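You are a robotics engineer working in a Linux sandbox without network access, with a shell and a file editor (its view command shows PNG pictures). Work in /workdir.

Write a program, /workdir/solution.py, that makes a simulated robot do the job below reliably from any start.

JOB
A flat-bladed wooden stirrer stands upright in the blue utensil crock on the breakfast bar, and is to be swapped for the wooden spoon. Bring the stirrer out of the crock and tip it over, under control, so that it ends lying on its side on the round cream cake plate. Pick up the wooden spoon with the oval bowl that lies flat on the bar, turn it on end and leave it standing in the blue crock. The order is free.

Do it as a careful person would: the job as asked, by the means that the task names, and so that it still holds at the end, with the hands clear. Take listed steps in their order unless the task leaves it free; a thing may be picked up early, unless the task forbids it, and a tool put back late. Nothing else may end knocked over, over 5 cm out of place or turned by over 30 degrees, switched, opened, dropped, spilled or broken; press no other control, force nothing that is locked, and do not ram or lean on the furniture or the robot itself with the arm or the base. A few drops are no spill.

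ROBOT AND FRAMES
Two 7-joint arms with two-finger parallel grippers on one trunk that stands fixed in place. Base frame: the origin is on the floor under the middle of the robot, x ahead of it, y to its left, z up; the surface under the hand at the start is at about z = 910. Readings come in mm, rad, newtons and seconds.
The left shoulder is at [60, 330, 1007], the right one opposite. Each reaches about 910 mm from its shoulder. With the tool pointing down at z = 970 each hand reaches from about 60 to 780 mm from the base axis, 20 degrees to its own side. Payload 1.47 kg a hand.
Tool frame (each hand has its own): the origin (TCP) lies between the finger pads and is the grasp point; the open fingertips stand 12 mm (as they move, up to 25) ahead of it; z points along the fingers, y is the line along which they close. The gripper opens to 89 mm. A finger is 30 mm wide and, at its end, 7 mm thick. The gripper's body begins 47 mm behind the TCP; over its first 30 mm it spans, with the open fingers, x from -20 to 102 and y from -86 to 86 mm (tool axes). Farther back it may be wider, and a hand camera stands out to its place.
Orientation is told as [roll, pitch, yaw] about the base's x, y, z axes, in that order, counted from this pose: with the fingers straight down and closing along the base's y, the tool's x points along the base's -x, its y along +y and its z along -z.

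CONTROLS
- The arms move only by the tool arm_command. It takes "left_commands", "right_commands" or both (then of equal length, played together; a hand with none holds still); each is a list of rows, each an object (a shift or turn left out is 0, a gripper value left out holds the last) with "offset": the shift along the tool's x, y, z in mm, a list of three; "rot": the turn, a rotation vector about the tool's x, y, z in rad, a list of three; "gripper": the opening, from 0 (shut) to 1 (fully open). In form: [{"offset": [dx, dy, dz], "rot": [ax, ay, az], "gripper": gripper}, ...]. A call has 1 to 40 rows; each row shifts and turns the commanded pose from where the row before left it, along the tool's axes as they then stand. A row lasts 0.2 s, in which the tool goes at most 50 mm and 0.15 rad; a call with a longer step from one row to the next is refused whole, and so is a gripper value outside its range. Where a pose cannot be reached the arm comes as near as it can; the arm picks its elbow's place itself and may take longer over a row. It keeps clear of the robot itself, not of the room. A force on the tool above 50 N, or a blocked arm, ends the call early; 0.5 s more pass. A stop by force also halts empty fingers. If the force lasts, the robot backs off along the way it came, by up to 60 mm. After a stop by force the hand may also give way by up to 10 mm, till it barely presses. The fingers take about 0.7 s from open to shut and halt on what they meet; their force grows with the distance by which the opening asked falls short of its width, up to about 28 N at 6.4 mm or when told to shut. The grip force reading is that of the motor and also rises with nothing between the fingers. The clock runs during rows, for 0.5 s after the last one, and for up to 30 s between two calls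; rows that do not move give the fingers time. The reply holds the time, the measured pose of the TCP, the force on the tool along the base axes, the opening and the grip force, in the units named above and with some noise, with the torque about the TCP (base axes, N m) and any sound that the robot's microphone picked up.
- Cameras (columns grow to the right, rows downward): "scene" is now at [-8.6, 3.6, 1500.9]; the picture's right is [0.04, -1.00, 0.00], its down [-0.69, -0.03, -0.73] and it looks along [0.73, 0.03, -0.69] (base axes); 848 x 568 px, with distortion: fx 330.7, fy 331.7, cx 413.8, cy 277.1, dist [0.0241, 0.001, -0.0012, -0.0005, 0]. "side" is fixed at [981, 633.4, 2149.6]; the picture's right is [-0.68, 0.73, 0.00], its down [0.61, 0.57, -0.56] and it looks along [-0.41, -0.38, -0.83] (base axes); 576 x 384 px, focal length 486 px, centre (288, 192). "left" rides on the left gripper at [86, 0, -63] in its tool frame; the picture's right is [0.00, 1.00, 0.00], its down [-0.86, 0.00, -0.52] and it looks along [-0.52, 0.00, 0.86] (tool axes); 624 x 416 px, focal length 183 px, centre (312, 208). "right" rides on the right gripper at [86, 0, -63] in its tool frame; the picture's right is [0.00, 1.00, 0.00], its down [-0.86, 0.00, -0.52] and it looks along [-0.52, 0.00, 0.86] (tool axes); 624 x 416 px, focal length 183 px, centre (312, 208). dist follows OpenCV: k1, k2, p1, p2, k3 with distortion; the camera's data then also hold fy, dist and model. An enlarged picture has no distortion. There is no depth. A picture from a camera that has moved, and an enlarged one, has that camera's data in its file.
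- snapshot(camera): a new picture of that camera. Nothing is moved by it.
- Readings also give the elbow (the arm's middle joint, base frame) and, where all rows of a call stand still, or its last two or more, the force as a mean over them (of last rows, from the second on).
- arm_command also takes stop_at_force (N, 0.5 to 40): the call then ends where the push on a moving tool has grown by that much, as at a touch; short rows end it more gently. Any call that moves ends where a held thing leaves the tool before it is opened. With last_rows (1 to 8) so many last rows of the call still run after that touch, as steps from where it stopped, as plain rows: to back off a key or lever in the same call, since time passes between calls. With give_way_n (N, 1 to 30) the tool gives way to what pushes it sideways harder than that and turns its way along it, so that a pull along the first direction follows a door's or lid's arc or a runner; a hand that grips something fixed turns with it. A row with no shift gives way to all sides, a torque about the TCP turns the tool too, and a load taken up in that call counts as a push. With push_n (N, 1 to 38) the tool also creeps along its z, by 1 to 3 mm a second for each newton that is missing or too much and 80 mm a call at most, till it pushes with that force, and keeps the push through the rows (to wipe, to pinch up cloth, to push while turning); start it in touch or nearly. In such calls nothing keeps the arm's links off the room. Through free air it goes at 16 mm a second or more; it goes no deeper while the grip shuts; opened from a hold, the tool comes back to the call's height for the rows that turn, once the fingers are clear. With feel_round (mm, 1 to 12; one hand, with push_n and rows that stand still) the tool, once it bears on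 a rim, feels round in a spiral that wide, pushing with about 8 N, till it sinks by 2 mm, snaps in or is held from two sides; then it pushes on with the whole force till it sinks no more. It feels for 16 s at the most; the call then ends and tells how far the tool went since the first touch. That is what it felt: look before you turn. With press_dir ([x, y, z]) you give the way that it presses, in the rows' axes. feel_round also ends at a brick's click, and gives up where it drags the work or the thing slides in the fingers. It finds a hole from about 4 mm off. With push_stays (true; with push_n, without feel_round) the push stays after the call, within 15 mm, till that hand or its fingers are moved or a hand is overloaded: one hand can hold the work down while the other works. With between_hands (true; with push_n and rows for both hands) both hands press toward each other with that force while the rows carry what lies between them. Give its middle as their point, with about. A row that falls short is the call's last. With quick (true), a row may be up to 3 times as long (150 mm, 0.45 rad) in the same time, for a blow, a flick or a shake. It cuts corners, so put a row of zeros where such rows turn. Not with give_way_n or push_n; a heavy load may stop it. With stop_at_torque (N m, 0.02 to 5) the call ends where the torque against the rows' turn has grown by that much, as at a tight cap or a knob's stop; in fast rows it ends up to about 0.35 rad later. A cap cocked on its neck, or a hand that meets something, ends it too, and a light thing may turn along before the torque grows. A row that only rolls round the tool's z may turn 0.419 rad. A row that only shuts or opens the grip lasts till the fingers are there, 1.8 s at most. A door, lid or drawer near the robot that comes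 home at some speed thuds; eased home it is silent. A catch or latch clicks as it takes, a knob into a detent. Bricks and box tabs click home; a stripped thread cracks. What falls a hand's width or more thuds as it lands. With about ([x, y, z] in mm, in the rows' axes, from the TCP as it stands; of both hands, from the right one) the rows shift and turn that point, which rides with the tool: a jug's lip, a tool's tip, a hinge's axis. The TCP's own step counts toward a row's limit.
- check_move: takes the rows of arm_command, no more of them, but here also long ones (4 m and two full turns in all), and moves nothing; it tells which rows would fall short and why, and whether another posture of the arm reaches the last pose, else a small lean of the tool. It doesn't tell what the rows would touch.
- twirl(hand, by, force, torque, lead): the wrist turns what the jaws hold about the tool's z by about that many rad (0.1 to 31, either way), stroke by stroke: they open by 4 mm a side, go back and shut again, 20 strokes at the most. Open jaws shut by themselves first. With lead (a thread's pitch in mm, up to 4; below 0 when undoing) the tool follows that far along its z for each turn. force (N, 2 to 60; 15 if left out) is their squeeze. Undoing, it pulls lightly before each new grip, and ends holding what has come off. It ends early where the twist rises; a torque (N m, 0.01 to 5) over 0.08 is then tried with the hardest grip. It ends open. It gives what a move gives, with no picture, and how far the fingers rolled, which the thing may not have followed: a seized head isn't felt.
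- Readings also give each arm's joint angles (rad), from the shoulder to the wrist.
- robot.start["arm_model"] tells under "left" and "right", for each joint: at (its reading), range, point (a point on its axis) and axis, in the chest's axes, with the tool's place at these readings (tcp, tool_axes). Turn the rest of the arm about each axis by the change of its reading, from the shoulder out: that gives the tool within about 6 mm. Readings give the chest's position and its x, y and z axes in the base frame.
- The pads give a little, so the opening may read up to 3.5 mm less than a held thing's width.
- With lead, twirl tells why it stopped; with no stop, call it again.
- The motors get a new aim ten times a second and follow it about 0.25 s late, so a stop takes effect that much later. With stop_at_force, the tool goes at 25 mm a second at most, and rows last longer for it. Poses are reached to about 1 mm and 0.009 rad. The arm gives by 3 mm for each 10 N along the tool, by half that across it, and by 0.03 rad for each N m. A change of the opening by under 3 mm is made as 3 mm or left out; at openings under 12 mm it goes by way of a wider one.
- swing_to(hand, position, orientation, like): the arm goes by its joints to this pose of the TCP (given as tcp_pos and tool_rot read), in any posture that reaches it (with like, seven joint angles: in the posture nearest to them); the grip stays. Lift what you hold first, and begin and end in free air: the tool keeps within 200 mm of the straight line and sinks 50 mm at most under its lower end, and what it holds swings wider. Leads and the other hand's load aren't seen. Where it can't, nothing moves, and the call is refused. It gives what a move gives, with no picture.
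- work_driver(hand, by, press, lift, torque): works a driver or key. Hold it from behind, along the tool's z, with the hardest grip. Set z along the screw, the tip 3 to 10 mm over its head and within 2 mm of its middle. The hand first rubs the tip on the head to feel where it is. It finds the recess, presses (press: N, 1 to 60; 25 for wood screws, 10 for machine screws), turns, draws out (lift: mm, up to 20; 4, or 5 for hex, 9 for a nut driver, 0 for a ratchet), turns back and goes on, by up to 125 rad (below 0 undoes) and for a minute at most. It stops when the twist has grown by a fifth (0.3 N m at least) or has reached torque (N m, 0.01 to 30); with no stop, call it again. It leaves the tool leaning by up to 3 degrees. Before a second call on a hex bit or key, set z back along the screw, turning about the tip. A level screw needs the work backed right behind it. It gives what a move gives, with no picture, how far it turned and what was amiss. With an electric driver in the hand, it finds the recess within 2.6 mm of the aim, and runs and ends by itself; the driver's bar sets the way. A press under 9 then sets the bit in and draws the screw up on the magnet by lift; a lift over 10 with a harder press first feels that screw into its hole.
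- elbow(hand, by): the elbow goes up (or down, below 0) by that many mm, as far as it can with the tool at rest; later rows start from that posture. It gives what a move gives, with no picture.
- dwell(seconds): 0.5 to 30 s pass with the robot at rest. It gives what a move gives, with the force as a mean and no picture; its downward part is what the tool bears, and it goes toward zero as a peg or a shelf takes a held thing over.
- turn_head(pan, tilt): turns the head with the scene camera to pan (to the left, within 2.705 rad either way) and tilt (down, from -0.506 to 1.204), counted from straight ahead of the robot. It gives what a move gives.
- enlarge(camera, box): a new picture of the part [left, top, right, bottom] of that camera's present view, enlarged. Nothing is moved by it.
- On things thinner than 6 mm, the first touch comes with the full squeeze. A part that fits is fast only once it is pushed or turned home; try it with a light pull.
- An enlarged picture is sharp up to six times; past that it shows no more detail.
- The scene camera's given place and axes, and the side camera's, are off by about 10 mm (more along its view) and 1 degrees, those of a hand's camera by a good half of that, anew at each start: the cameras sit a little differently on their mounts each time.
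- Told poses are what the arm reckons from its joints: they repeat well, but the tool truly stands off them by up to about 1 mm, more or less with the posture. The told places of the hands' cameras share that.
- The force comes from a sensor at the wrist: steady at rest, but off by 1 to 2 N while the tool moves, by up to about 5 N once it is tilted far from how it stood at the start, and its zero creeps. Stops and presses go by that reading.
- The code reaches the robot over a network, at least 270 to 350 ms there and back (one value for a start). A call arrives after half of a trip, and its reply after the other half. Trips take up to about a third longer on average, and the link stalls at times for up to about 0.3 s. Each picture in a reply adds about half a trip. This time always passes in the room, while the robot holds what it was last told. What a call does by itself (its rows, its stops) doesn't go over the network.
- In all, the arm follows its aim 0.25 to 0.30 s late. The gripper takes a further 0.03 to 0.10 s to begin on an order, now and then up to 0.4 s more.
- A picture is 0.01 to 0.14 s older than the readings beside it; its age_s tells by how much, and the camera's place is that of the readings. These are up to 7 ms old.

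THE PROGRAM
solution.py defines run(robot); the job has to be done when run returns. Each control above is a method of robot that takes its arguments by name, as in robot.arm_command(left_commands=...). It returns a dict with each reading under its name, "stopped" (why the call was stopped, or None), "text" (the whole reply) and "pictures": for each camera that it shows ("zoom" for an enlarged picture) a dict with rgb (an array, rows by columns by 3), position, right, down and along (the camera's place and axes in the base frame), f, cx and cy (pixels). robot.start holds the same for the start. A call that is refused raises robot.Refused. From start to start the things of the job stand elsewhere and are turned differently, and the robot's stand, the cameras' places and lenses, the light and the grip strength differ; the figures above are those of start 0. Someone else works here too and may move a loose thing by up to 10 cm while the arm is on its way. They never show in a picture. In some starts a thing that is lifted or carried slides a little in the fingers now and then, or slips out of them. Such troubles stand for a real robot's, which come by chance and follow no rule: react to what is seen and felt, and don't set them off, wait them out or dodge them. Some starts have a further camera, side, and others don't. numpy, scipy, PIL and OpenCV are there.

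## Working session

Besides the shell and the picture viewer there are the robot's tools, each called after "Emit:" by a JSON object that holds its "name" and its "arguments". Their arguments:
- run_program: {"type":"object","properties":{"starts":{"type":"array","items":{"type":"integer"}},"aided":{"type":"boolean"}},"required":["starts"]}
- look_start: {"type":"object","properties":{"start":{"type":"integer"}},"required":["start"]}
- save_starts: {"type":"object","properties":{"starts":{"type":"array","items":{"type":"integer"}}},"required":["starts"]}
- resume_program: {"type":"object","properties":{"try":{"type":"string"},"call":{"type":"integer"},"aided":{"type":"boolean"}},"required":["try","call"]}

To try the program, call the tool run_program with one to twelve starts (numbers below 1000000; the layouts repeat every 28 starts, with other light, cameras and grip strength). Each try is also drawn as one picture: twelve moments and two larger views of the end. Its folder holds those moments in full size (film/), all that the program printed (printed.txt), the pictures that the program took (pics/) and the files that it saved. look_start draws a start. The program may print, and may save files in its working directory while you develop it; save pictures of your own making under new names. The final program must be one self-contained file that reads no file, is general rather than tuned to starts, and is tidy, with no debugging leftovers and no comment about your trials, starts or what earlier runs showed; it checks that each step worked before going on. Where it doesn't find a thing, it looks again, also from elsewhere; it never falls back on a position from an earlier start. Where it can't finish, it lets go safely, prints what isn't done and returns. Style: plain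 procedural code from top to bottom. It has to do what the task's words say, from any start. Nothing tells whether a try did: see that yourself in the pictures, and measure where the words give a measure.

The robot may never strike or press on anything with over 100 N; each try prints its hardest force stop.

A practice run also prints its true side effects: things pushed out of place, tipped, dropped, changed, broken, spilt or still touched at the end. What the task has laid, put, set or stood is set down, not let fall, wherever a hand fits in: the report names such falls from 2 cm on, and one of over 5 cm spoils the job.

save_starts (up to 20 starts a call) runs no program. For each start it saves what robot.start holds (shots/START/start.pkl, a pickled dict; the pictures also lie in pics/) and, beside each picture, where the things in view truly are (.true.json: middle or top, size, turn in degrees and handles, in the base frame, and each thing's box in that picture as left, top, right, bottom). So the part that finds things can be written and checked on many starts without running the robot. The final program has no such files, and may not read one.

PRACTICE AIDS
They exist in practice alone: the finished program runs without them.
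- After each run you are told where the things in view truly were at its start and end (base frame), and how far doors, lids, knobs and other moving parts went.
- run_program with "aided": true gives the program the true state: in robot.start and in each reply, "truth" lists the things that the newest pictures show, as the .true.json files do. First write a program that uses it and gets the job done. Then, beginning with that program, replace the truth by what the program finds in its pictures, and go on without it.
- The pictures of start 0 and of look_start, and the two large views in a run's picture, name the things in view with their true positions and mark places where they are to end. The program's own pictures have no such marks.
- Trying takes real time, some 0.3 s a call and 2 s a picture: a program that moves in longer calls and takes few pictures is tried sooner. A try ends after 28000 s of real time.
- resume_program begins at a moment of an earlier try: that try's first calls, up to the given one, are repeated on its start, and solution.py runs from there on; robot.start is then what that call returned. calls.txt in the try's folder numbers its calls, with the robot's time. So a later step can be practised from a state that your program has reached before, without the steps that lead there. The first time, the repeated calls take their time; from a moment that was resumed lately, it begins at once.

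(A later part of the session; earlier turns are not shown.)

View /workdir/v/a.png

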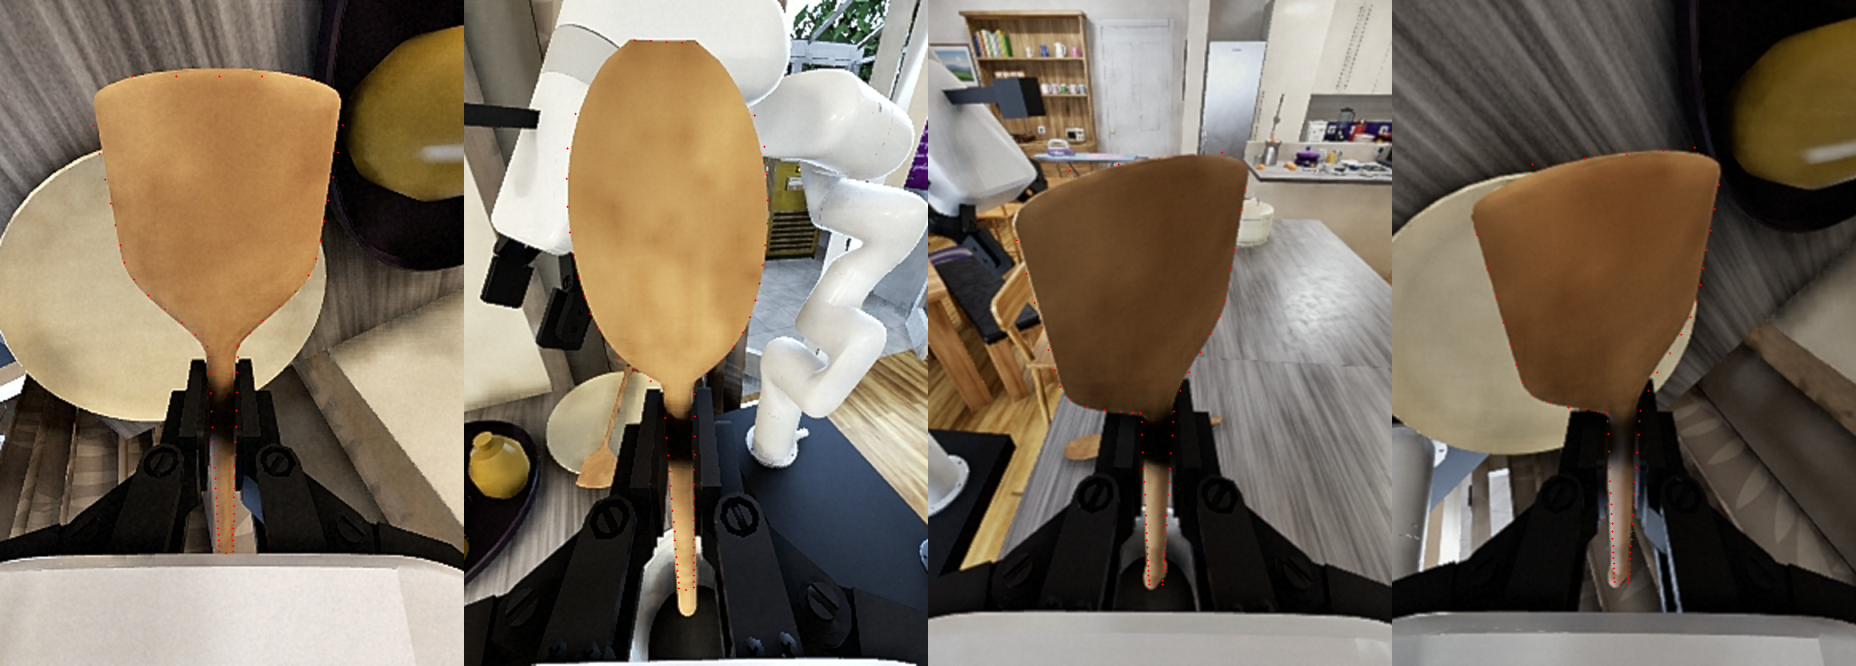

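```bash
cd /workdir && cat build.sh && cat src/a_head.py src/b_vision.py
```

```text
#!/bin/sh
cd /workdir; cat src/a_head.py src/b_vision.py src/c_motion.py src/d_find.py src/e_task.py > core.py
if [ "$1" = final ]; then cp core.py solution.py; else cat core.py src/z_debug.py > solution.py; fi
python -m py_compile solution.py; wc -l solution.py
"""Swap the wooden stirrer in the blue crock for the wooden spoon, and lay the stirrer on the cake plate.

Lengths are in mm. A pose is a 4 x 4 matrix. A utensil's own frame has its origin at the end of the
handle, x along the handle towards the head, y across the head and z through the head's face.
"""
import warnings

import cv2
import numpy as np
from scipy.spatial.transform import Rotation

BAR_Z = 910.0
CROCK_FLOOR, CROCK_TOP, CROCK_RADIUS, CROCK_INSIDE = 918.0, 1070.0, 62.0, 55.0
PLATE_TOP, PLATE_RADIUS = 929.0, 129.0
TRAY_RIM, TRAY_TOP, TRAY_RADIUS = 937.0, 1060.0, 150.0
CURTAIN_GAP, PILLAR_BACK = 70.0, 255.0      # curtain beyond the bar's end, pillar behind the bar's front edge
LENGTH, HANDLE_RADIUS, FULL_OPENING = 298.0, 5.5, 88.8
SWING_STEP = np.array([0.5, 0.5, 0.6, 0.5, 0.9, 0.8, 1.1])
GRIP_STANDING, GRIP_LYING = 200.0, 192.0    # from the end of the handle
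FORBIDDEN = 100.0

# Half width and half thickness at each distance from the end of the handle.
SHAPE = {
    'stirrer': np.array([[0, 5.5, 5.5], [222, 5.5, 5.5], [232, 12.5, 4], [240, 20, 3], [248, 26.5, 2.5],
                         [256, 28.8, 2], [290, 28.8, 2], [297, 26, 2]]),
    'spoon': np.array([[0, 5.5, 5.5], [213, 5.5, 5.5], [220, 12.5, 4], [228, 18.5, 4], [236, 22, 4], [244, 23.7, 4],
                       [256, 24.5, 4], [268, 24, 4], [276, 22.5, 4], [284, 20.5, 4], [292, 16, 3], [299, 8, 2]]),
}

EX, EY, UP = np.eye(3)
TOOL_DOWN = np.diag([-1.0, 1.0, -1.0])
RANDOM = np.random.default_rng(1)


class Setback(Exception):
    """A step did not work out, and the scene has to be looked at afresh."""


# ---------------------------------------------------------------- geometry

def norm(v):
    return np.linalg.norm(v, axis=-1)


def unit(v):
    return v / (norm(v)[..., None] + 1e-9)


def xyz(x, y, z):
    return np.stack(np.broadcast_arrays(x, y, z), -1).astype(float)


def heading(azimuth, rise=0.0):
    """Unit vectors for directions in degrees."""
    a, r = np.radians(azimuth), np.radians(rise)
    return xyz(np.cos(a) * np.cos(r), np.sin(a) * np.cos(r), np.sin(r))


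def azimuth_of(v):
    return np.degrees(np.arctan2(v[..., 1], v[..., 0]))


def pose(place, x=EX, z=UP):
    """Poses at a place, with the given x axis and a z axis as near as may be to the given one."""
    place, x, z = np.broadcast_arrays(place, unit(x), z)
    y = unit(np.cross(z, x))
    m = np.zeros(place.shape[:-1] + (4, 4))
    m[..., :3, :] = np.stack([x, y, np.cross(x, y), place], -1)
    m[..., 3, 3] = 1
    return m


def shift(x=0.0, y=0.0, z=0.0):
    return pose(xyz(x, y, z))


def roll(degrees):
    a = np.radians(degrees)
    return pose(np.zeros(3), EX, xyz(0, -np.sin(a), np.cos(a)))


def pitch(degrees):
    return pose(np.zeros(3), heading(0, -degrees), heading(0, 90 - degrees))


def apply(poses, points):
    return points @ np.swapaxes(poses[..., :3, :3], -1, -2) + poses[..., None, :3, 3]


def between(a, b, share):
    """The poses that lie this share of the way from a to b."""
    turn = Rotation.from_matrix(np.swapaxes(a[..., :3, :3], -1, -2) @ b[..., :3, :3]).as_rotvec()
    m = a + (b - a) * share
    m[..., :3, :3] = a[..., :3, :3] @ Rotation.from_rotvec(turn * share).as_matrix()
    return m


def grid(*values):
    return [g.ravel().astype(float) for g in np.meshgrid(*values, indexing='ij')]


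def evolve(score, crowd, rounds, size=100):
    """Differential evolution. Returns the fittest rows, best first, and the best score."""
    value = score(crowd)
    for _ in range(rounds):
        order = np.argsort(-value)[:size]
        crowd, value = crowd[order], value[order]
        lead, a, b = RANDOM.integers(0, size // 5, size), RANDOM.permutation(size), RANDOM.permutation(size)
        trial = crowd + RANDOM.uniform(0.3, 0.9, (size, 1)) * (crowd[lead] - crowd + crowd[a] - crowd[b])
        tried = score(trial)
        better = tried > value
        crowd[better], value[better] = trial[better], tried[better]
    return crowd[np.argsort(-value)], value.max()


def scatter(middle, spread, count):
    return np.asarray(middle, float) + RANDOM.uniform(-1, 1, (count, len(spread))) * spread


# ---------------------------------------------------------------- seeing

def project(picture, points):
    d = (points - picture['position']) @ np.array([picture['right'], picture['down'], picture['along']]).T
    x, y = d[..., 0] / np.maximum(d[..., 2], 1), d[..., 1] / np.maximum(d[..., 2], 1)
    if 'dist' in picture:
        k1, k2, p1, p2, k3 = picture['dist']
        r = np.minimum(x * x + y * y, 4)
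        g = 1 + r * (k1 + r * (k2 + r * k3))
        x, y = x * g + 2 * p1 * x * y + p2 * (r + 2 * x * x), y * g + p1 * (r + 2 * y * y) + 2 * p2 * x * y
    return np.stack([picture['cx'] + picture['f'] * x, picture['cy'] + picture.get('fy', picture['f']) * y], -1)


def sample(field, pixels):
    """Values of an image at rows of pixel places; nan outside it."""
    return cv2.remap(field, np.clip(pixels, -9, 9999).astype(np.float32), None, cv2.INTER_LINEAR,
                     borderMode=cv2.BORDER_CONSTANT, borderValue=(np.nan,) * 4)


def add_colours(picture):
    """Add maps of how wooden, blue, cream and dark each pixel is, judged against the grey of the bar."""
    rgb = picture['rgb'].astype(np.float32)
    x, y = np.meshgrid(np.arange(380, 950, 12), np.arange(-150, 650, 12))
    bar = sample(rgb, project(picture, xyz(x, y, BAR_Z))).reshape(-1, 3)
    bar = bar[np.isfinite(bar[:, 0])]
    bar = (bar if len(bar) > 100 else rgb.reshape(-1, 3)) + 1
    bar = bar[bar.mean(1) >= np.percentile(bar.mean(1), 30)]
    rgb /= np.median(bar / bar.mean(1, keepdims=True), 0) * np.median(bar.mean(1))
    red, green, blue = np.moveaxis(np.log(rgb + 0.3), -1, 0)
    warmth, light = red - blue, np.log(rgb.mean(-1) + 0.1)
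    picture['wood'] = np.clip(warmth / 0.45, 0, 1)
    picture['blue'] = np.clip(-warmth / 0.8, 0, 1)
    picture['cream'] = np.clip(warmth / 0.2, -0.5, 1) * 0.5 + np.clip(light, -0.5, 0.5)
    picture['grey'] = 1 - np.clip(warmth / 0.3, 0, 1)
    picture['dark'] = np.clip(-light / 1.6, 0, 1)
    return picture


def contrast(picture, field, edge, core, reach):
    """Mean step of a map across an outline. Each edge point comes with a core point inside the shape."""
    at = project(picture, edge)
    inward = project(picture, core) - at
    share = reach / (norm(inward)[..., None] + 1e-6)
    step = sample(field, at + inward * np.minimum(share, 1)) - sample(field, at - inward * share)
    return np.nan_to_num(step).mean(-1)


def fit(pictures, colour, outline, guesses, blurs=(3.0, 1.5, 0.7), rounds=18):
    """The parameters, within the span of the guesses, whose outline stands out best, and how well it does."""
    low, high = guesses.min(0), guesses.max(0)
    for blur in blurs:
        fields = [cv2.GaussianBlur(p[colour], (0, 0), blur) for p in pictures]

        def score(rows):
            steps = [contrast(p, f, *outline(rows, p['position']), 1 + 1.3 * blur) for p, f in zip(pictures, fields)]
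            return np.mean(steps, 0) - ((rows < low) | (rows > high)).any(1)

        guesses, quality = evolve(score, guesses, rounds)
        best = guesses[0]
        guesses = np.r_[guesses, scatter(best, (high - low) / 60, 60)]
    return best, quality


def finger_outline(errors, eye):
    """Edges of the open fingers in the tool frame, as they look from a camera that is off by these errors."""
    edge = np.r_[np.linspace([-14, 45.3, -22], [-14, 45.3, 9], 8), np.linspace([-11, 45.3, 11.5], [11, 45.3, 11.5], 8),
                 np.linspace([15.5, 47, 11], [15.5, 51, 11], 4), np.linspace([15.5, 52, 9], [15.5, 53, -20], 10)]
    inward = np.repeat([[5, 0, 0], [0, 0, -5], [0, 0, -5], [0, -5, 0]], [8, 8, 4, 10], 0)
    return [np.r_[p, p * [1, -1, 1]] - errors[:, None] for p in (edge, edge + inward)]


def crock_outline(places, eye):
    """The border of the crock's blue outer wall."""
    facing = azimuth_of(eye[:2] - places)[:, None]
    flank = np.degrees(np.arccos(np.minimum(59 / norm(eye[:2] - places), 1)))[:, None]
    arc, height = np.linspace(-0.8, 0.8, 9), np.linspace(925, 1055, 8)
    around = np.r_[arc, arc, np.ones(8), -np.ones(8)]
    z = np.r_[np.full(9, 1066), np.full(9, 912), height, height]
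    middle = xyz(places[:, :1], places[:, 1:], 0)
    radius = np.interp(z, [912, 1066], [55, 61.5])[:, None]
    edge = middle + radius * heading(facing + flank * around) + z[:, None] * UP
    core = middle + radius * heading(facing + flank * around * (abs(around) < 1))
    return edge, core + np.where(abs(around) < 1, 990, z)[:, None] * UP


def disc_outline(z):
    """Outline of a level disc; rows of x, y and radius."""
    def outline(rows, eye):
        middle = xyz(rows[:, :1], rows[:, 1:2], z)
        return middle + rows[:, 2:, None] * heading(np.arange(0, 360, 7.5)), middle
    return outline


def corner_outline(corners, eye):
    """The bar's front edge and right end."""
    front, end = np.arange(20, 900, 25), np.arange(10, 330, 10)
    edge = xyz(corners[:, :1], corners[:, 1:], BAR_Z) + np.r_[front[:, None] * EY, end[:, None] * EX]
    return edge, edge + np.repeat([30 * EX, 30 * EY], [len(front), len(end)], 0)


def utensil_outline(kind, place, start=5.0):
    """Outline of a utensil from this distance along its handle on; place turns parameters into its poses."""
    shape = SHAPE[kind]
    along = np.r_[np.arange(start, 215, 12), np.arange(217, 294, 5.5)]
    size = xyz(0, np.interp(along, shape[:, 0], shape[:, 1]), np.interp(along, shape[:, 0], shape[:, 2]))
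    spine = along[:, None] * EX
    tip = xyz(shape[-1, 0], np.linspace(-0.7, 0.7, 5) * shape[-1, 1], 0)
    ends, inner = (tip, tip - 10 * EX) if start > 10 else (np.r_[tip, [[0, 0, 0]] * 2], np.r_[tip - 10 * EX, [10 * EX] * 2])

    def outline(rows, eye):
        poses = place(rows)
        sight = np.einsum('nji,nj->ni', poses[:, :3, :3], eye - poses[:, :3, 3])
        flank = size * unit(size * np.cross(EX, sight)[:, None])
        edge = np.concatenate([spine + flank, spine - flank, np.broadcast_to(ends, (len(rows),) + ends.shape)], 1)
        return apply(poses, edge), apply(poses, np.r_[spine, spine, inner])
    return outline


def lying_pose(rows):
    """Rows of: x, y and z of the middle, heading, slope."""
    return pose(rows[..., :3], heading(rows[..., 3], rows[..., 4])) @ shift(-LENGTH / 2)


def standing_pose(rows):
    """Rows of: x and y at the height of the crock's rim, x and y from the foot to there, heading of the face."""
    axis = xyz(rows[..., 2], rows[..., 3], CROCK_TOP - CROCK_FLOOR)
    return pose(xyz(rows[..., 0], rows[..., 1], CROCK_TOP) - axis, axis, heading(rows[..., 4]))


def held_pose(rows):
    """Rows of: distance of the grip from the handle's end, y and z there in the tool frame, pitch, roll."""
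    return shift(0, rows[..., 1], rows[..., 2]) @ pitch(rows[..., 3]) @ roll(rows[..., 4]) @ shift(-rows[..., 0])
```

```bash
cd /workdir && cat src/c_motion.py src/d_find.py
```

```text
# ---------------------------------------------------------------- the arms and what is in their way

def read_arm(start, hand):
    model, chest, axes = start['arm_model'][hand], np.array(start['chest position']), np.array(start['chest axes'])
    axis, tool_axes = unit(np.array(model['axis']) @ axes), np.array(model['tool_axes']) @ axes
    return dict(at=np.array(model['at']), range=np.array(model['range']), axis=axis,
                point=np.array(model['point']) @ axes + chest, skew=np.cross(np.eye(3), axis[:, None]),
                tool=pose(np.array(model['tcp']) @ axes + chest, tool_axes[0], tool_axes[2]))


def forward(arm, q):
    """Tool poses, joint places and joint axes for rows of joint angles."""
    angle = (q - arm['at'])[..., None, None]
    m, points, axes = np.tile(np.eye(4), (len(q), 1, 1)), [], []
    for i, (point, skew) in enumerate(zip(arm['point'], arm['skew'])):
        points.append(m[:, :3, :3] @ point + m[:, :3, 3])
        axes.append(m[:, :3, :3] @ arm['axis'][i])
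        m[:, :3, :3] = m[:, :3, :3] @ (np.eye(3) + np.sin(angle[:, i]) * skew + (1 - np.cos(angle[:, i])) * (skew @ skew))
        m[:, :3, 3] = points[-1] - m[:, :3, :3] @ point
    return m @ arm['tool'], np.stack(points, 1), np.stack(axes, 1)


def inverse(arm, goals, q, rounds):
    """Joint angles for the goals, by the least change from q, and whether they get there."""
    for _ in range(rounds):
        tool, points, axes = forward(arm, q)
        turn = Rotation.from_matrix(goals[:, :3, :3] @ np.swapaxes(tool[:, :3, :3], 1, 2)).as_rotvec()
        error = np.c_[(goals - tool)[:, :3, 3] / 300, turn]
        effect = np.concatenate([np.cross(axes, tool[:, None, :3, 3] - points) / 300, axes], 2)
        step = (effect @ np.linalg.solve(np.swapaxes(effect, 1, 2) @ effect + 1e-3 * np.eye(6), error[..., None]))[..., 0]
        step *= np.minimum(1, 0.4 / (abs(step).max(1, keepdims=True) + 1e-9))
        q = np.clip(q + step, arm['range'][:, 0] + 0.15, arm['range'][:, 1] - 0.15)
    return q, norm(error) < 0.005


def fingertip(opening):
    """How far the fingertips stand ahead of the TCP."""
    return np.sqrt(55 ** 2 - (35.5 - (FULL_OPENING - opening) / 2) ** 2) - 30


def utensil_balls(place):
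    balls = np.array([[s, 0, 0, 9] for s in range(5, 230, 22)] + [[s, y, 0, 13] for s in (250, 270, 288) for y in (-17, 0, 17)])
    return apply(place, balls[:, :3]), balls[:, 3]


def body_balls(w, hand, q, opening):
    """Balls that cover the arm, the gripper's body and the fingers: middles and radii of each group."""
    tool, points, axes = forward(w['arm'][hand], q)
    sign = 1 if hand == 'right' else -1
    shoulder, elbow, wrist = points[:, 1], points[:, 3], points[:, 4]
    upper, fore, across, hinge = points[:, 2] - shoulder, sign * axes[:, 4], sign * axes[:, 3], sign * axes[:, 5]
    bend = wrist - 342 * fore
    arm = [(shoulder + 0.35 * upper + sign * 80 * axes[:, 1], 45), (shoulder + 0.45 * upper, 55), (shoulder + 0.75 * upper, 55),
           (elbow + 60 * across, 48), (elbow, 55), (elbow - 85 * across, 50), (bend + 85 * fore - 85 * across, 50),
           (bend + 90 * fore, 48), (bend + 150 * fore, 48), (bend + 210 * fore, 48), (bend + 275 * fore - 40 * hinge, 45),
           (wrist - 70 * hinge, 45), (wrist, 55), (points[:, 6] - 97 * tool[:, :3, 2], 50), (points[:, 6] - 45 * tool[:, :3, 2], 45)]
    half, tip = opening / 2, fingertip(opening)
    body = np.array([[0, 0, -150, 48], [70, 0, -105, 15]] + [
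        b for s in (-1, 1) for b in ([0, s * 22, -88, 40], [-42, s * 15, -93, 22], [-42, s * 15, -120, 22],
                                     [97, s * 8, -68, 22], [0, s * (half + 24), -55, 18], [0, s * (half + 10), tip - 45, 17])])
    fingers = np.array([[x, s * (half + 4), tip - z, 9] for s in (-1, 1) for x in (-7, 7) for z in (8, 24)])
    return ((np.stack([p for p, _ in arm], 1), np.array([r + 12 for _, r in arm])),
            (apply(tool, body[:, :3]), body[:, 3]), (apply(tool, fingers[:, :3]), fingers[:, 3])), tool


def gap_to_balls(balls, others):
    (a, ra), (b, rb) = balls, others
    square = (a * a).sum(-1)[..., None] + (b * b).sum(-1)[..., None, :] - 2 * a @ np.swapaxes(b, -1, -2)
    return (np.sqrt(np.maximum(square, 0)) - ra[:, None] - rb).min((-1, -2))


def gap_to_corner(balls, a, b):
    """Gap between balls and the solid where both of these distances are negative."""
    return (np.hypot(np.maximum(a, 0), np.maximum(b, 0)) + np.minimum(np.maximum(a, b), 0) - balls[1]).min(-1)


def gap_to_drum(balls, middle, radius, top):
    return gap_to_corner(balls, norm(balls[0][..., :2] - middle) - radius, balls[0][..., 2] - top)


def clearance(w, hand, q, opening, working=False):
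    """Least gap to the surroundings in each posture. While working, the contacts that the work needs don't count."""
    (arm, body, fingers), tool = body_balls(w, hand, q, opening)
    load = [utensil_balls(tool @ w['load'])] if w['holder'] == hand else []
    other = 'left' if hand == 'right' else 'right'
    beside = body_balls(w, other, joints(w, other)[None], FULL_OPENING)[0]
    head = np.array([[-30, 0, z] for z in range(950, 1450, 70)] + [[-40, 0, 1500]]), np.array([60] * 8 + [120])
    front, end = w['corner']
    gaps = [gap_to_balls(part, (arm[0][:, :9], arm[1][:9])) for part in [body, fingers] + load]
    for part in [arm, body, fingers] + load:
        x, y, z = np.moveaxis(part[0], -1, 0)
        gaps += [gap_to_balls(part, (thing[0], thing[1] + 25)) for thing in (*beside[:2], head)]
        gaps += [(y - (end - CURTAIN_GAP) - part[1]).min(-1), gap_to_corner(part, y - end, front + PILLAR_BACK - x),
                 gap_to_drum(part, *w['clutter'])]
        if w['crock'] is None:
            continue
        if not working or part is arm or part is body:
            gaps += [(z - BAR_Z - part[1]).min(-1), gap_to_drum(part, w['plate'], PLATE_RADIUS, PLATE_TOP)]
        if not working or part is arm or part is body or part is fingers:
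            gaps.append(gap_to_drum(part, w['crock'], CROCK_RADIUS, CROCK_TOP))
        if w['standing'] is not None and not (working and w['at_crock']):
            gaps.append(gap_to_balls(part, utensil_balls(w['standing'])) - 10)
    return np.min(gaps, 0)


def crowding(gap):
    return 3 * np.maximum(0, 1 - gap / 35) ** 2 + FORBIDDEN * (gap < 2)


def awkwardness(arm, q):
    room = np.minimum(q - arm['range'][:, 0], arm['range'][:, 1] - q)
    strain = np.c_[np.maximum(0, 0.5 - room), np.maximum(0, 1.0 - q[:, 3]), np.maximum(0, q[:, 5] - 2.2)]
    return 10 * (strain ** 2).sum(1) + (q ** 2) @ [0.1, 0.2, 0.15, 0, 0.08, 0, 0.02]


# ---------------------------------------------------------------- moving

def joints(w, hand):
    return np.array(w['now'][hand + '_joint angles'])


def tool_pose(w, hand):
    axes = Rotation.from_euler('xyz', w['now'][hand + '_tool_rot']).as_matrix() @ TOOL_DOWN
    return pose(np.array(w['now'][hand + '_tcp_pos']), axes[:, 0], axes[:, 2])


def opening_of(w, hand):
    return w['now'][hand + '_opening']


def command(w, hand, control, may_touch=False, /, **arguments):
    """Run one moving control and check how it went. Tells whether it ended on a touch."""
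    w['bias'].pop(hand, None)
    try:
        reply = control(**arguments)
    except w['robot'].Refused as refusal:
        raise Setback(f'the {hand} arm refused a move: {refusal}')
    w['now'].update(reply)
    if w['holder'] == hand and opening_of(w, hand) < 4:
        w['holder'] = None
        raise Setback(f'the {w["kind"]} slipped out of the {hand} hand')
    if reply['stopped'] and not (may_touch and 'as much as was asked' in reply['stopped']):
        raise Setback(reply['stopped'])
    return bool(reply['stopped'])


def play(w, hand, rows, **arguments):
    return command(w, hand, w['robot'].arm_command, 'stop_at_force' in arguments, **{hand + '_commands': rows}, **arguments)


def set_opening(w, hand, opening):
    play(w, hand, [dict(gripper=opening / FULL_OPENING)])


def glide(w, hand, goal, step=20.0, **arguments):
    """Move the tool along a straight line. Tells whether it ended on a touch."""
    here = tool_pose(w, hand)
    turn = Rotation.from_matrix(here[:3, :3].T @ goal[:3, :3]).as_rotvec()
    count = int(np.clip(np.ceil(max(norm((goal - here)[:3, 3]) / step, norm(turn) / 0.08)), 1, 40))
    rows = [dict(offset=((goal - here)[:3, 3] @ between(here, goal, i / count)[:3, :3] / count).tolist(),
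                 rot=(turn / count).tolist()) for i in range(count)]
    touched = play(w, hand, rows, **arguments)
    if not touched and norm((goal - tool_pose(w, hand))[:3, 3]) > 8:
        raise Setback(f'the {hand} hand fell short of its goal')
    return touched


def find_route(w, hand, goal):
    """Postures that lead to the goal through free air, with a load kept over the bar; None if there are none."""
    here, opening, share = joints(w, hand), opening_of(w, hand), np.linspace(0, 3, 37)
    blend = np.maximum(0, 1 - abs(share[:, None] - np.arange(4)))
    straight = np.linspace(here, goal, 4)
    end_gaps = clearance(w, hand, straight[[0, 3]], opening)
    allowance = np.maximum(0, np.maximum(30 - end_gaps[0] - 70 * share, 30 - end_gaps[1] - 70 * (3 - share)))

    def knots(detours):
        return straight + np.pad(detours.reshape(-1, 2, 7), [(0, 0), (1, 1), (0, 0)])

    def risk(detours):
        q = (blend @ knots(detours)).reshape(-1, 7)
        gap = clearance(w, hand, q, opening).reshape(len(detours), -1) + allowance
        place = forward(w['arm'][hand], q)[0][:, :3, 3].reshape(len(detours), -1, 3)
        overhang = np.maximum(0, w['corner'][0] + 70 - place[..., 0]).max(1) * (w['holder'] == hand)
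        beyond = (abs(q - w['arm'][hand]['range'].mean(1)) > np.ptp(w['arm'][hand]['range'], axis=1) / 2 - 0.12)
        cost = crowding(gap.min(1) - 10) + crowding(gap - 10).mean(1) + overhang / 40
        return cost + FORBIDDEN * beyond.reshape(len(detours), -1, 7)[:, 4:-4].any((1, 2)), norm(np.diff(place, axis=1)).sum(1)

    def score(detours):
        cost, length = risk(detours)
        return -cost - length / 500 - 0.3 * norm(detours)

    best = np.zeros((1, 14))
    if risk(best)[0][0] > 0.3:
        guesses = RANDOM.normal(0, 1, (200, 14)) * RANDOM.uniform(0.05, 0.6, (200, 1))
        guesses[:, 7:] += guesses[:, :7] * 0.7
        best = evolve(score, np.r_[best, guesses], 14, 40)[0][:1]
    if risk(best)[0][0] >= FORBIDDEN:
        return None
    corners, route = (knots(best)[0] if best.any() else straight[[0, 3]]), []
    for a, b in zip(corners, corners[1:]):
        route += list(np.linspace(a, b, int((abs(b - a) / SWING_STEP).max()) + 2)[1:])
    return route


def swing(w, hand, q):
    goal = forward(w['arm'][hand], q[None])[0][0]
    with warnings.catch_warnings():
        warnings.simplefilter('ignore')
        angles = Rotation.from_matrix(goal[:3, :3] @ TOOL_DOWN).as_euler('xyz')
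    command(w, hand, w['robot'].swing_to, hand=hand, position=goal[:3, 3].tolist(), orientation=angles.tolist(), like=q.tolist())


def rank_postures(w, hand, stages, price):
    """Options and starting postures from which all stages can be reached in straight moves, best first."""
    arm, here, opening = w['arm'][hand], joints(w, hand), opening_of(w, hand)
    odds = np.exp(-0.6 * (price - price.min()))
    option = RANDOM.choice(len(price), min(2000, 120 * len(price)), p=odds / odds.sum())
    seeds = scatter([0.2, -0.1, 0, 1.6, 0, 0.7, 0], [0.9, 0.6, 1.1, 0.4, 1.6, 1.3, 2.4], len(option))
    seeds[::4] = here
    for rounds in (22, 12, 12):
        q, reached = inverse(arm, stages[0, option], seeds, rounds)
        cost = price[option] + 0.2 * norm(q - here) + crowding(clearance(w, hand, q, opening) - 8) + FORBIDDEN * ~reached
        walk, worst, gap = q, awkwardness(arm, q), np.full(len(q), np.inf)
        for a, b in zip(stages[:, option], stages[1:, option]):
            for share in (1 / 3, 2 / 3, 1):
                before, (walk, reached) = walk, inverse(arm, between(a, b, share), walk, 5)
                cost += FORBIDDEN * ~reached + 5 * np.maximum(0, abs(walk - before).max(1) - 0.35)
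                worst = np.maximum(worst, awkwardness(arm, walk))
                gap = np.minimum(gap, clearance(w, hand, walk, opening, working=True))
        cost += worst + crowding(gap + np.clip(gap, 0, 20))
        order = np.argsort(cost)[:50]
        ranking = [(option[i], q[i]) for i in order if cost[i] < FORBIDDEN]
        option, seeds = np.tile(option[order], 8), np.tile(q[order], (8, 1))
        seeds[len(order):] += RANDOM.normal(0, 0.25, seeds[len(order):].shape)
    return ranking


def travel(w, hand, stages, price):
    """Go to the first stage of the best option; stages holds a pose for each stage and option. Returns the option."""
    for option, q in rank_postures(w, hand, stages, price)[::12]:
        route = find_route(w, hand, q)
        if route is not None:
            for posture in route:
                swing(w, hand, posture)
            return option
    raise Setback(f'no clear way was found for the {hand} arm')


# ---------------------------------------------------------------- finding the things

def look(w, camera, box=None):
    """A picture, or an enlarged part of one, with what is known of the camera's error put right."""
    if box is None:
        picture = dict(w['robot'].snapshot(camera=camera)['pictures'][camera])
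    else:
        picture = dict(w['robot'].enlarge(camera=camera, box=box)['pictures']['zoom'])
    picture['position'] = picture['position'] + w['bias'].get(camera, 0)
    if camera in w['mount']:
        picture['position'] += tool_pose(w, camera)[:3, :3] @ w['mount'][camera]
    return add_colours(picture)


def in_tool_frame(picture, tool):
    axes = {name: picture[name] @ tool[:3, :3] for name in ('right', 'down', 'along')}
    return dict(picture, position=(picture['position'] - tool[:3, 3]) @ tool[:3, :3], **axes)


def find_mount(w, hand, earlier):
    """How far a hand's camera sits off its told place, from where it sees the open fingers."""
    pictures = earlier + [in_tool_frame(look(w, hand), tool_pose(w, hand))]
    error, quality = fit(pictures, 'dark', finger_outline, scatter([0, 0, 0], [20, 16, 20], 2500))
    return error if quality > 0.15 else np.zeros(3)


def find_crock(pictures, near, span):
    place, quality = fit(pictures, 'blue', crock_outline, scatter(near, [span, span], 300 + 4 * span))
    if quality < 0.12:
        raise Setback('the crock was not found')
    return place


def find_plate(pictures, near, span):
    rows = scatter([*near, PLATE_RADIUS], [span, span, 7], 500 + 8 * span)
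    row, quality = fit(pictures, 'cream', disc_outline(PLATE_TOP - 1), rows)
    if quality < 0.12:
        raise Setback('the plate was not found')
    return row[:2]


def find_standing(w, pictures, kind):
    """The pose of the utensil that stands in the crock, or None."""
    count = 4000
    rim = heading(RANDOM.uniform(0, 360, count))[:, :2] * RANDOM.uniform(38, 62, (count, 1))
    foot = heading(RANDOM.uniform(0, 360, count))[:, :2] * RANDOM.uniform(0, 50, (count, 1))
    rows = np.c_[w['crock'] + rim, rim - foot, RANDOM.uniform(-20, 200, count)]
    row, quality = fit(pictures, 'wood', utensil_outline(kind, standing_pose, 155), rows, (4.0, 2.0, 1.0), 25)
    return standing_pose(row) if quality > 0.22 else None


def refit_lying(pictures, kind, row, span):
    return fit(pictures, 'wood', utensil_outline(kind, lying_pose), scatter(row, span, 2000), (5.0, 2.0, 1.0), 22)


def blot_out(picture, place):
    """Wipe a utensil from a picture's wood map, so that the next one can be found."""
    for middle, radius in zip(*utensil_balls(place)):
        size = (radius + 12) * picture['f'] / norm(middle - picture['position'])
        cv2.circle(picture['wood'], tuple(int(v) for v in project(picture, middle)), int(size) + 2, 0, -1)


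def find_lying(w, camera, picture):
    """The utensils that lie in view, by kind, as rows for lying_pose."""
    picture, found = dict(picture, wood=picture['wood'].copy()), []
    if w['standing'] is not None:
        blot_out(picture, w['standing'])
    for _ in range(1 if w['standing'] is not None else 2):
        heads = scatter([w['corner'][0] + 330, w['corner'][1] + 620, BAR_Z + 12], [400, 640, 8], 200000)
        wood = sample(cv2.GaussianBlur(picture['wood'], (0, 0), 2), project(picture, heads.reshape(400, -1, 3)))
        odds = (np.nan_to_num(wood).ravel() ** 4 + 1e-5) * np.where(heads[:, 0] > w['corner'][0] + 10, 1, 0.02)
        heads, facing = heads[RANDOM.choice(len(heads), 12000, p=odds / odds.sum())], RANDOM.uniform(-200, 200, 12000)
        rows = np.c_[heads - 110 * heading(facing), facing, 0 * facing]
        row, quality = fit([picture], 'wood', utensil_outline('spoon', lying_pose), rows[rows[:, 0] > w['corner'][0]])
        if quality < 0.15:
            break
        blot_out(picture, lying_pose(row))
        middle = project(picture, row[:3])
        half = 230 * picture['f'] / ((row[:3] - picture['position']) @ picture['along'])
        size = np.array(picture['rgb'].shape[1::-1])
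        box = np.r_[np.clip(middle - half, 0, size - 20), np.clip(middle + half, 20, size)]
        close = look(w, camera, [int(v) for v in box])
        found.append({kind: refit_lying([close], kind, row, [40, 40, 35, 8, 2]) for kind in SHAPE})
    found = [fits for fits in found if max(quality for _, quality in fits.values()) > 0.25]
    found.sort(key=lambda fits: fits['spoon'][1] - fits['stirrer'][1])
    kinds = ['stirrer', 'spoon'] if len(found) == 2 else [max(fits, key=lambda kind: fits[kind][1]) for fits in found]
    lying = {}
    for kind, fits in zip(kinds, found):
        row = fits[kind][0]
        sight = row[:3] - picture['position']
        height = PLATE_TOP + 4 if norm(row[:2] - w['plate']) < PLATE_RADIUS else BAR_Z + 6
        lying[kind] = np.r_[row[:3] + sight * (height - row[2]) / sight[2], row[3], 0]
    return lying


def survey(w):
    """With both hands parked, find the crock, the plate, the bar's corner, the cruet tray and what stands in the crock."""
    w['bias'] = {}
    pictures = {camera: look(w, camera) for camera in ('scene', 'left', 'right')}
    rough = find_crock([pictures['scene']], [600, 50], 500)
    crock = find_crock([pictures['left'], pictures['right']], rough, 80)
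    for camera, picture in pictures.items():
        place, quality = fit([picture], 'blue', crock_outline, scatter(crock, [80, 80], 600))
        if quality > 0.15:
            w['bias'][camera] = np.r_[crock - place, 0]
            picture['position'] = picture['position'] + w['bias'][camera]
    overview = [pictures['scene'], pictures['right']]
    plate = find_plate(overview[1:], find_plate(overview[:1], [550, -150], 450), 50)
    corner = fit(overview, 'grey', corner_outline, scatter([330, -480], [130, 130], 1500))[0]
    tray = fit(overview, 'dark', disc_outline(TRAY_RIM), scatter([*(corner + [430, 250]), TRAY_RADIUS], [130, 130, 4], 2000))[0]
    w.update(crock=crock, plate=plate, corner=corner, clutter=(tray[:2], TRAY_RADIUS + 5, TRAY_TOP))
    w['standing'] = find_standing(w, list(pictures.values()), 'spoon' if w['spoon_put'] else 'stirrer')
    return pictures


def measure_load(w, hand):
    """See how the utensil sits in the fingers."""
    picture = in_tool_frame(look(w, hand), tool_pose(w, hand))
    rows = scatter([w['grip'][0] - 5, 0, 12, *w['grip'][3:]], [45, 2.5, 16, 22, 40], 4000)
    row, quality = fit([picture], 'wood', utensil_outline(w['kind'], held_pose), rows, (8.0, 3.0, 1.2), 25)
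    if quality > 0.12:
        w['grip'], w['load'] = row, held_pose(row)
```

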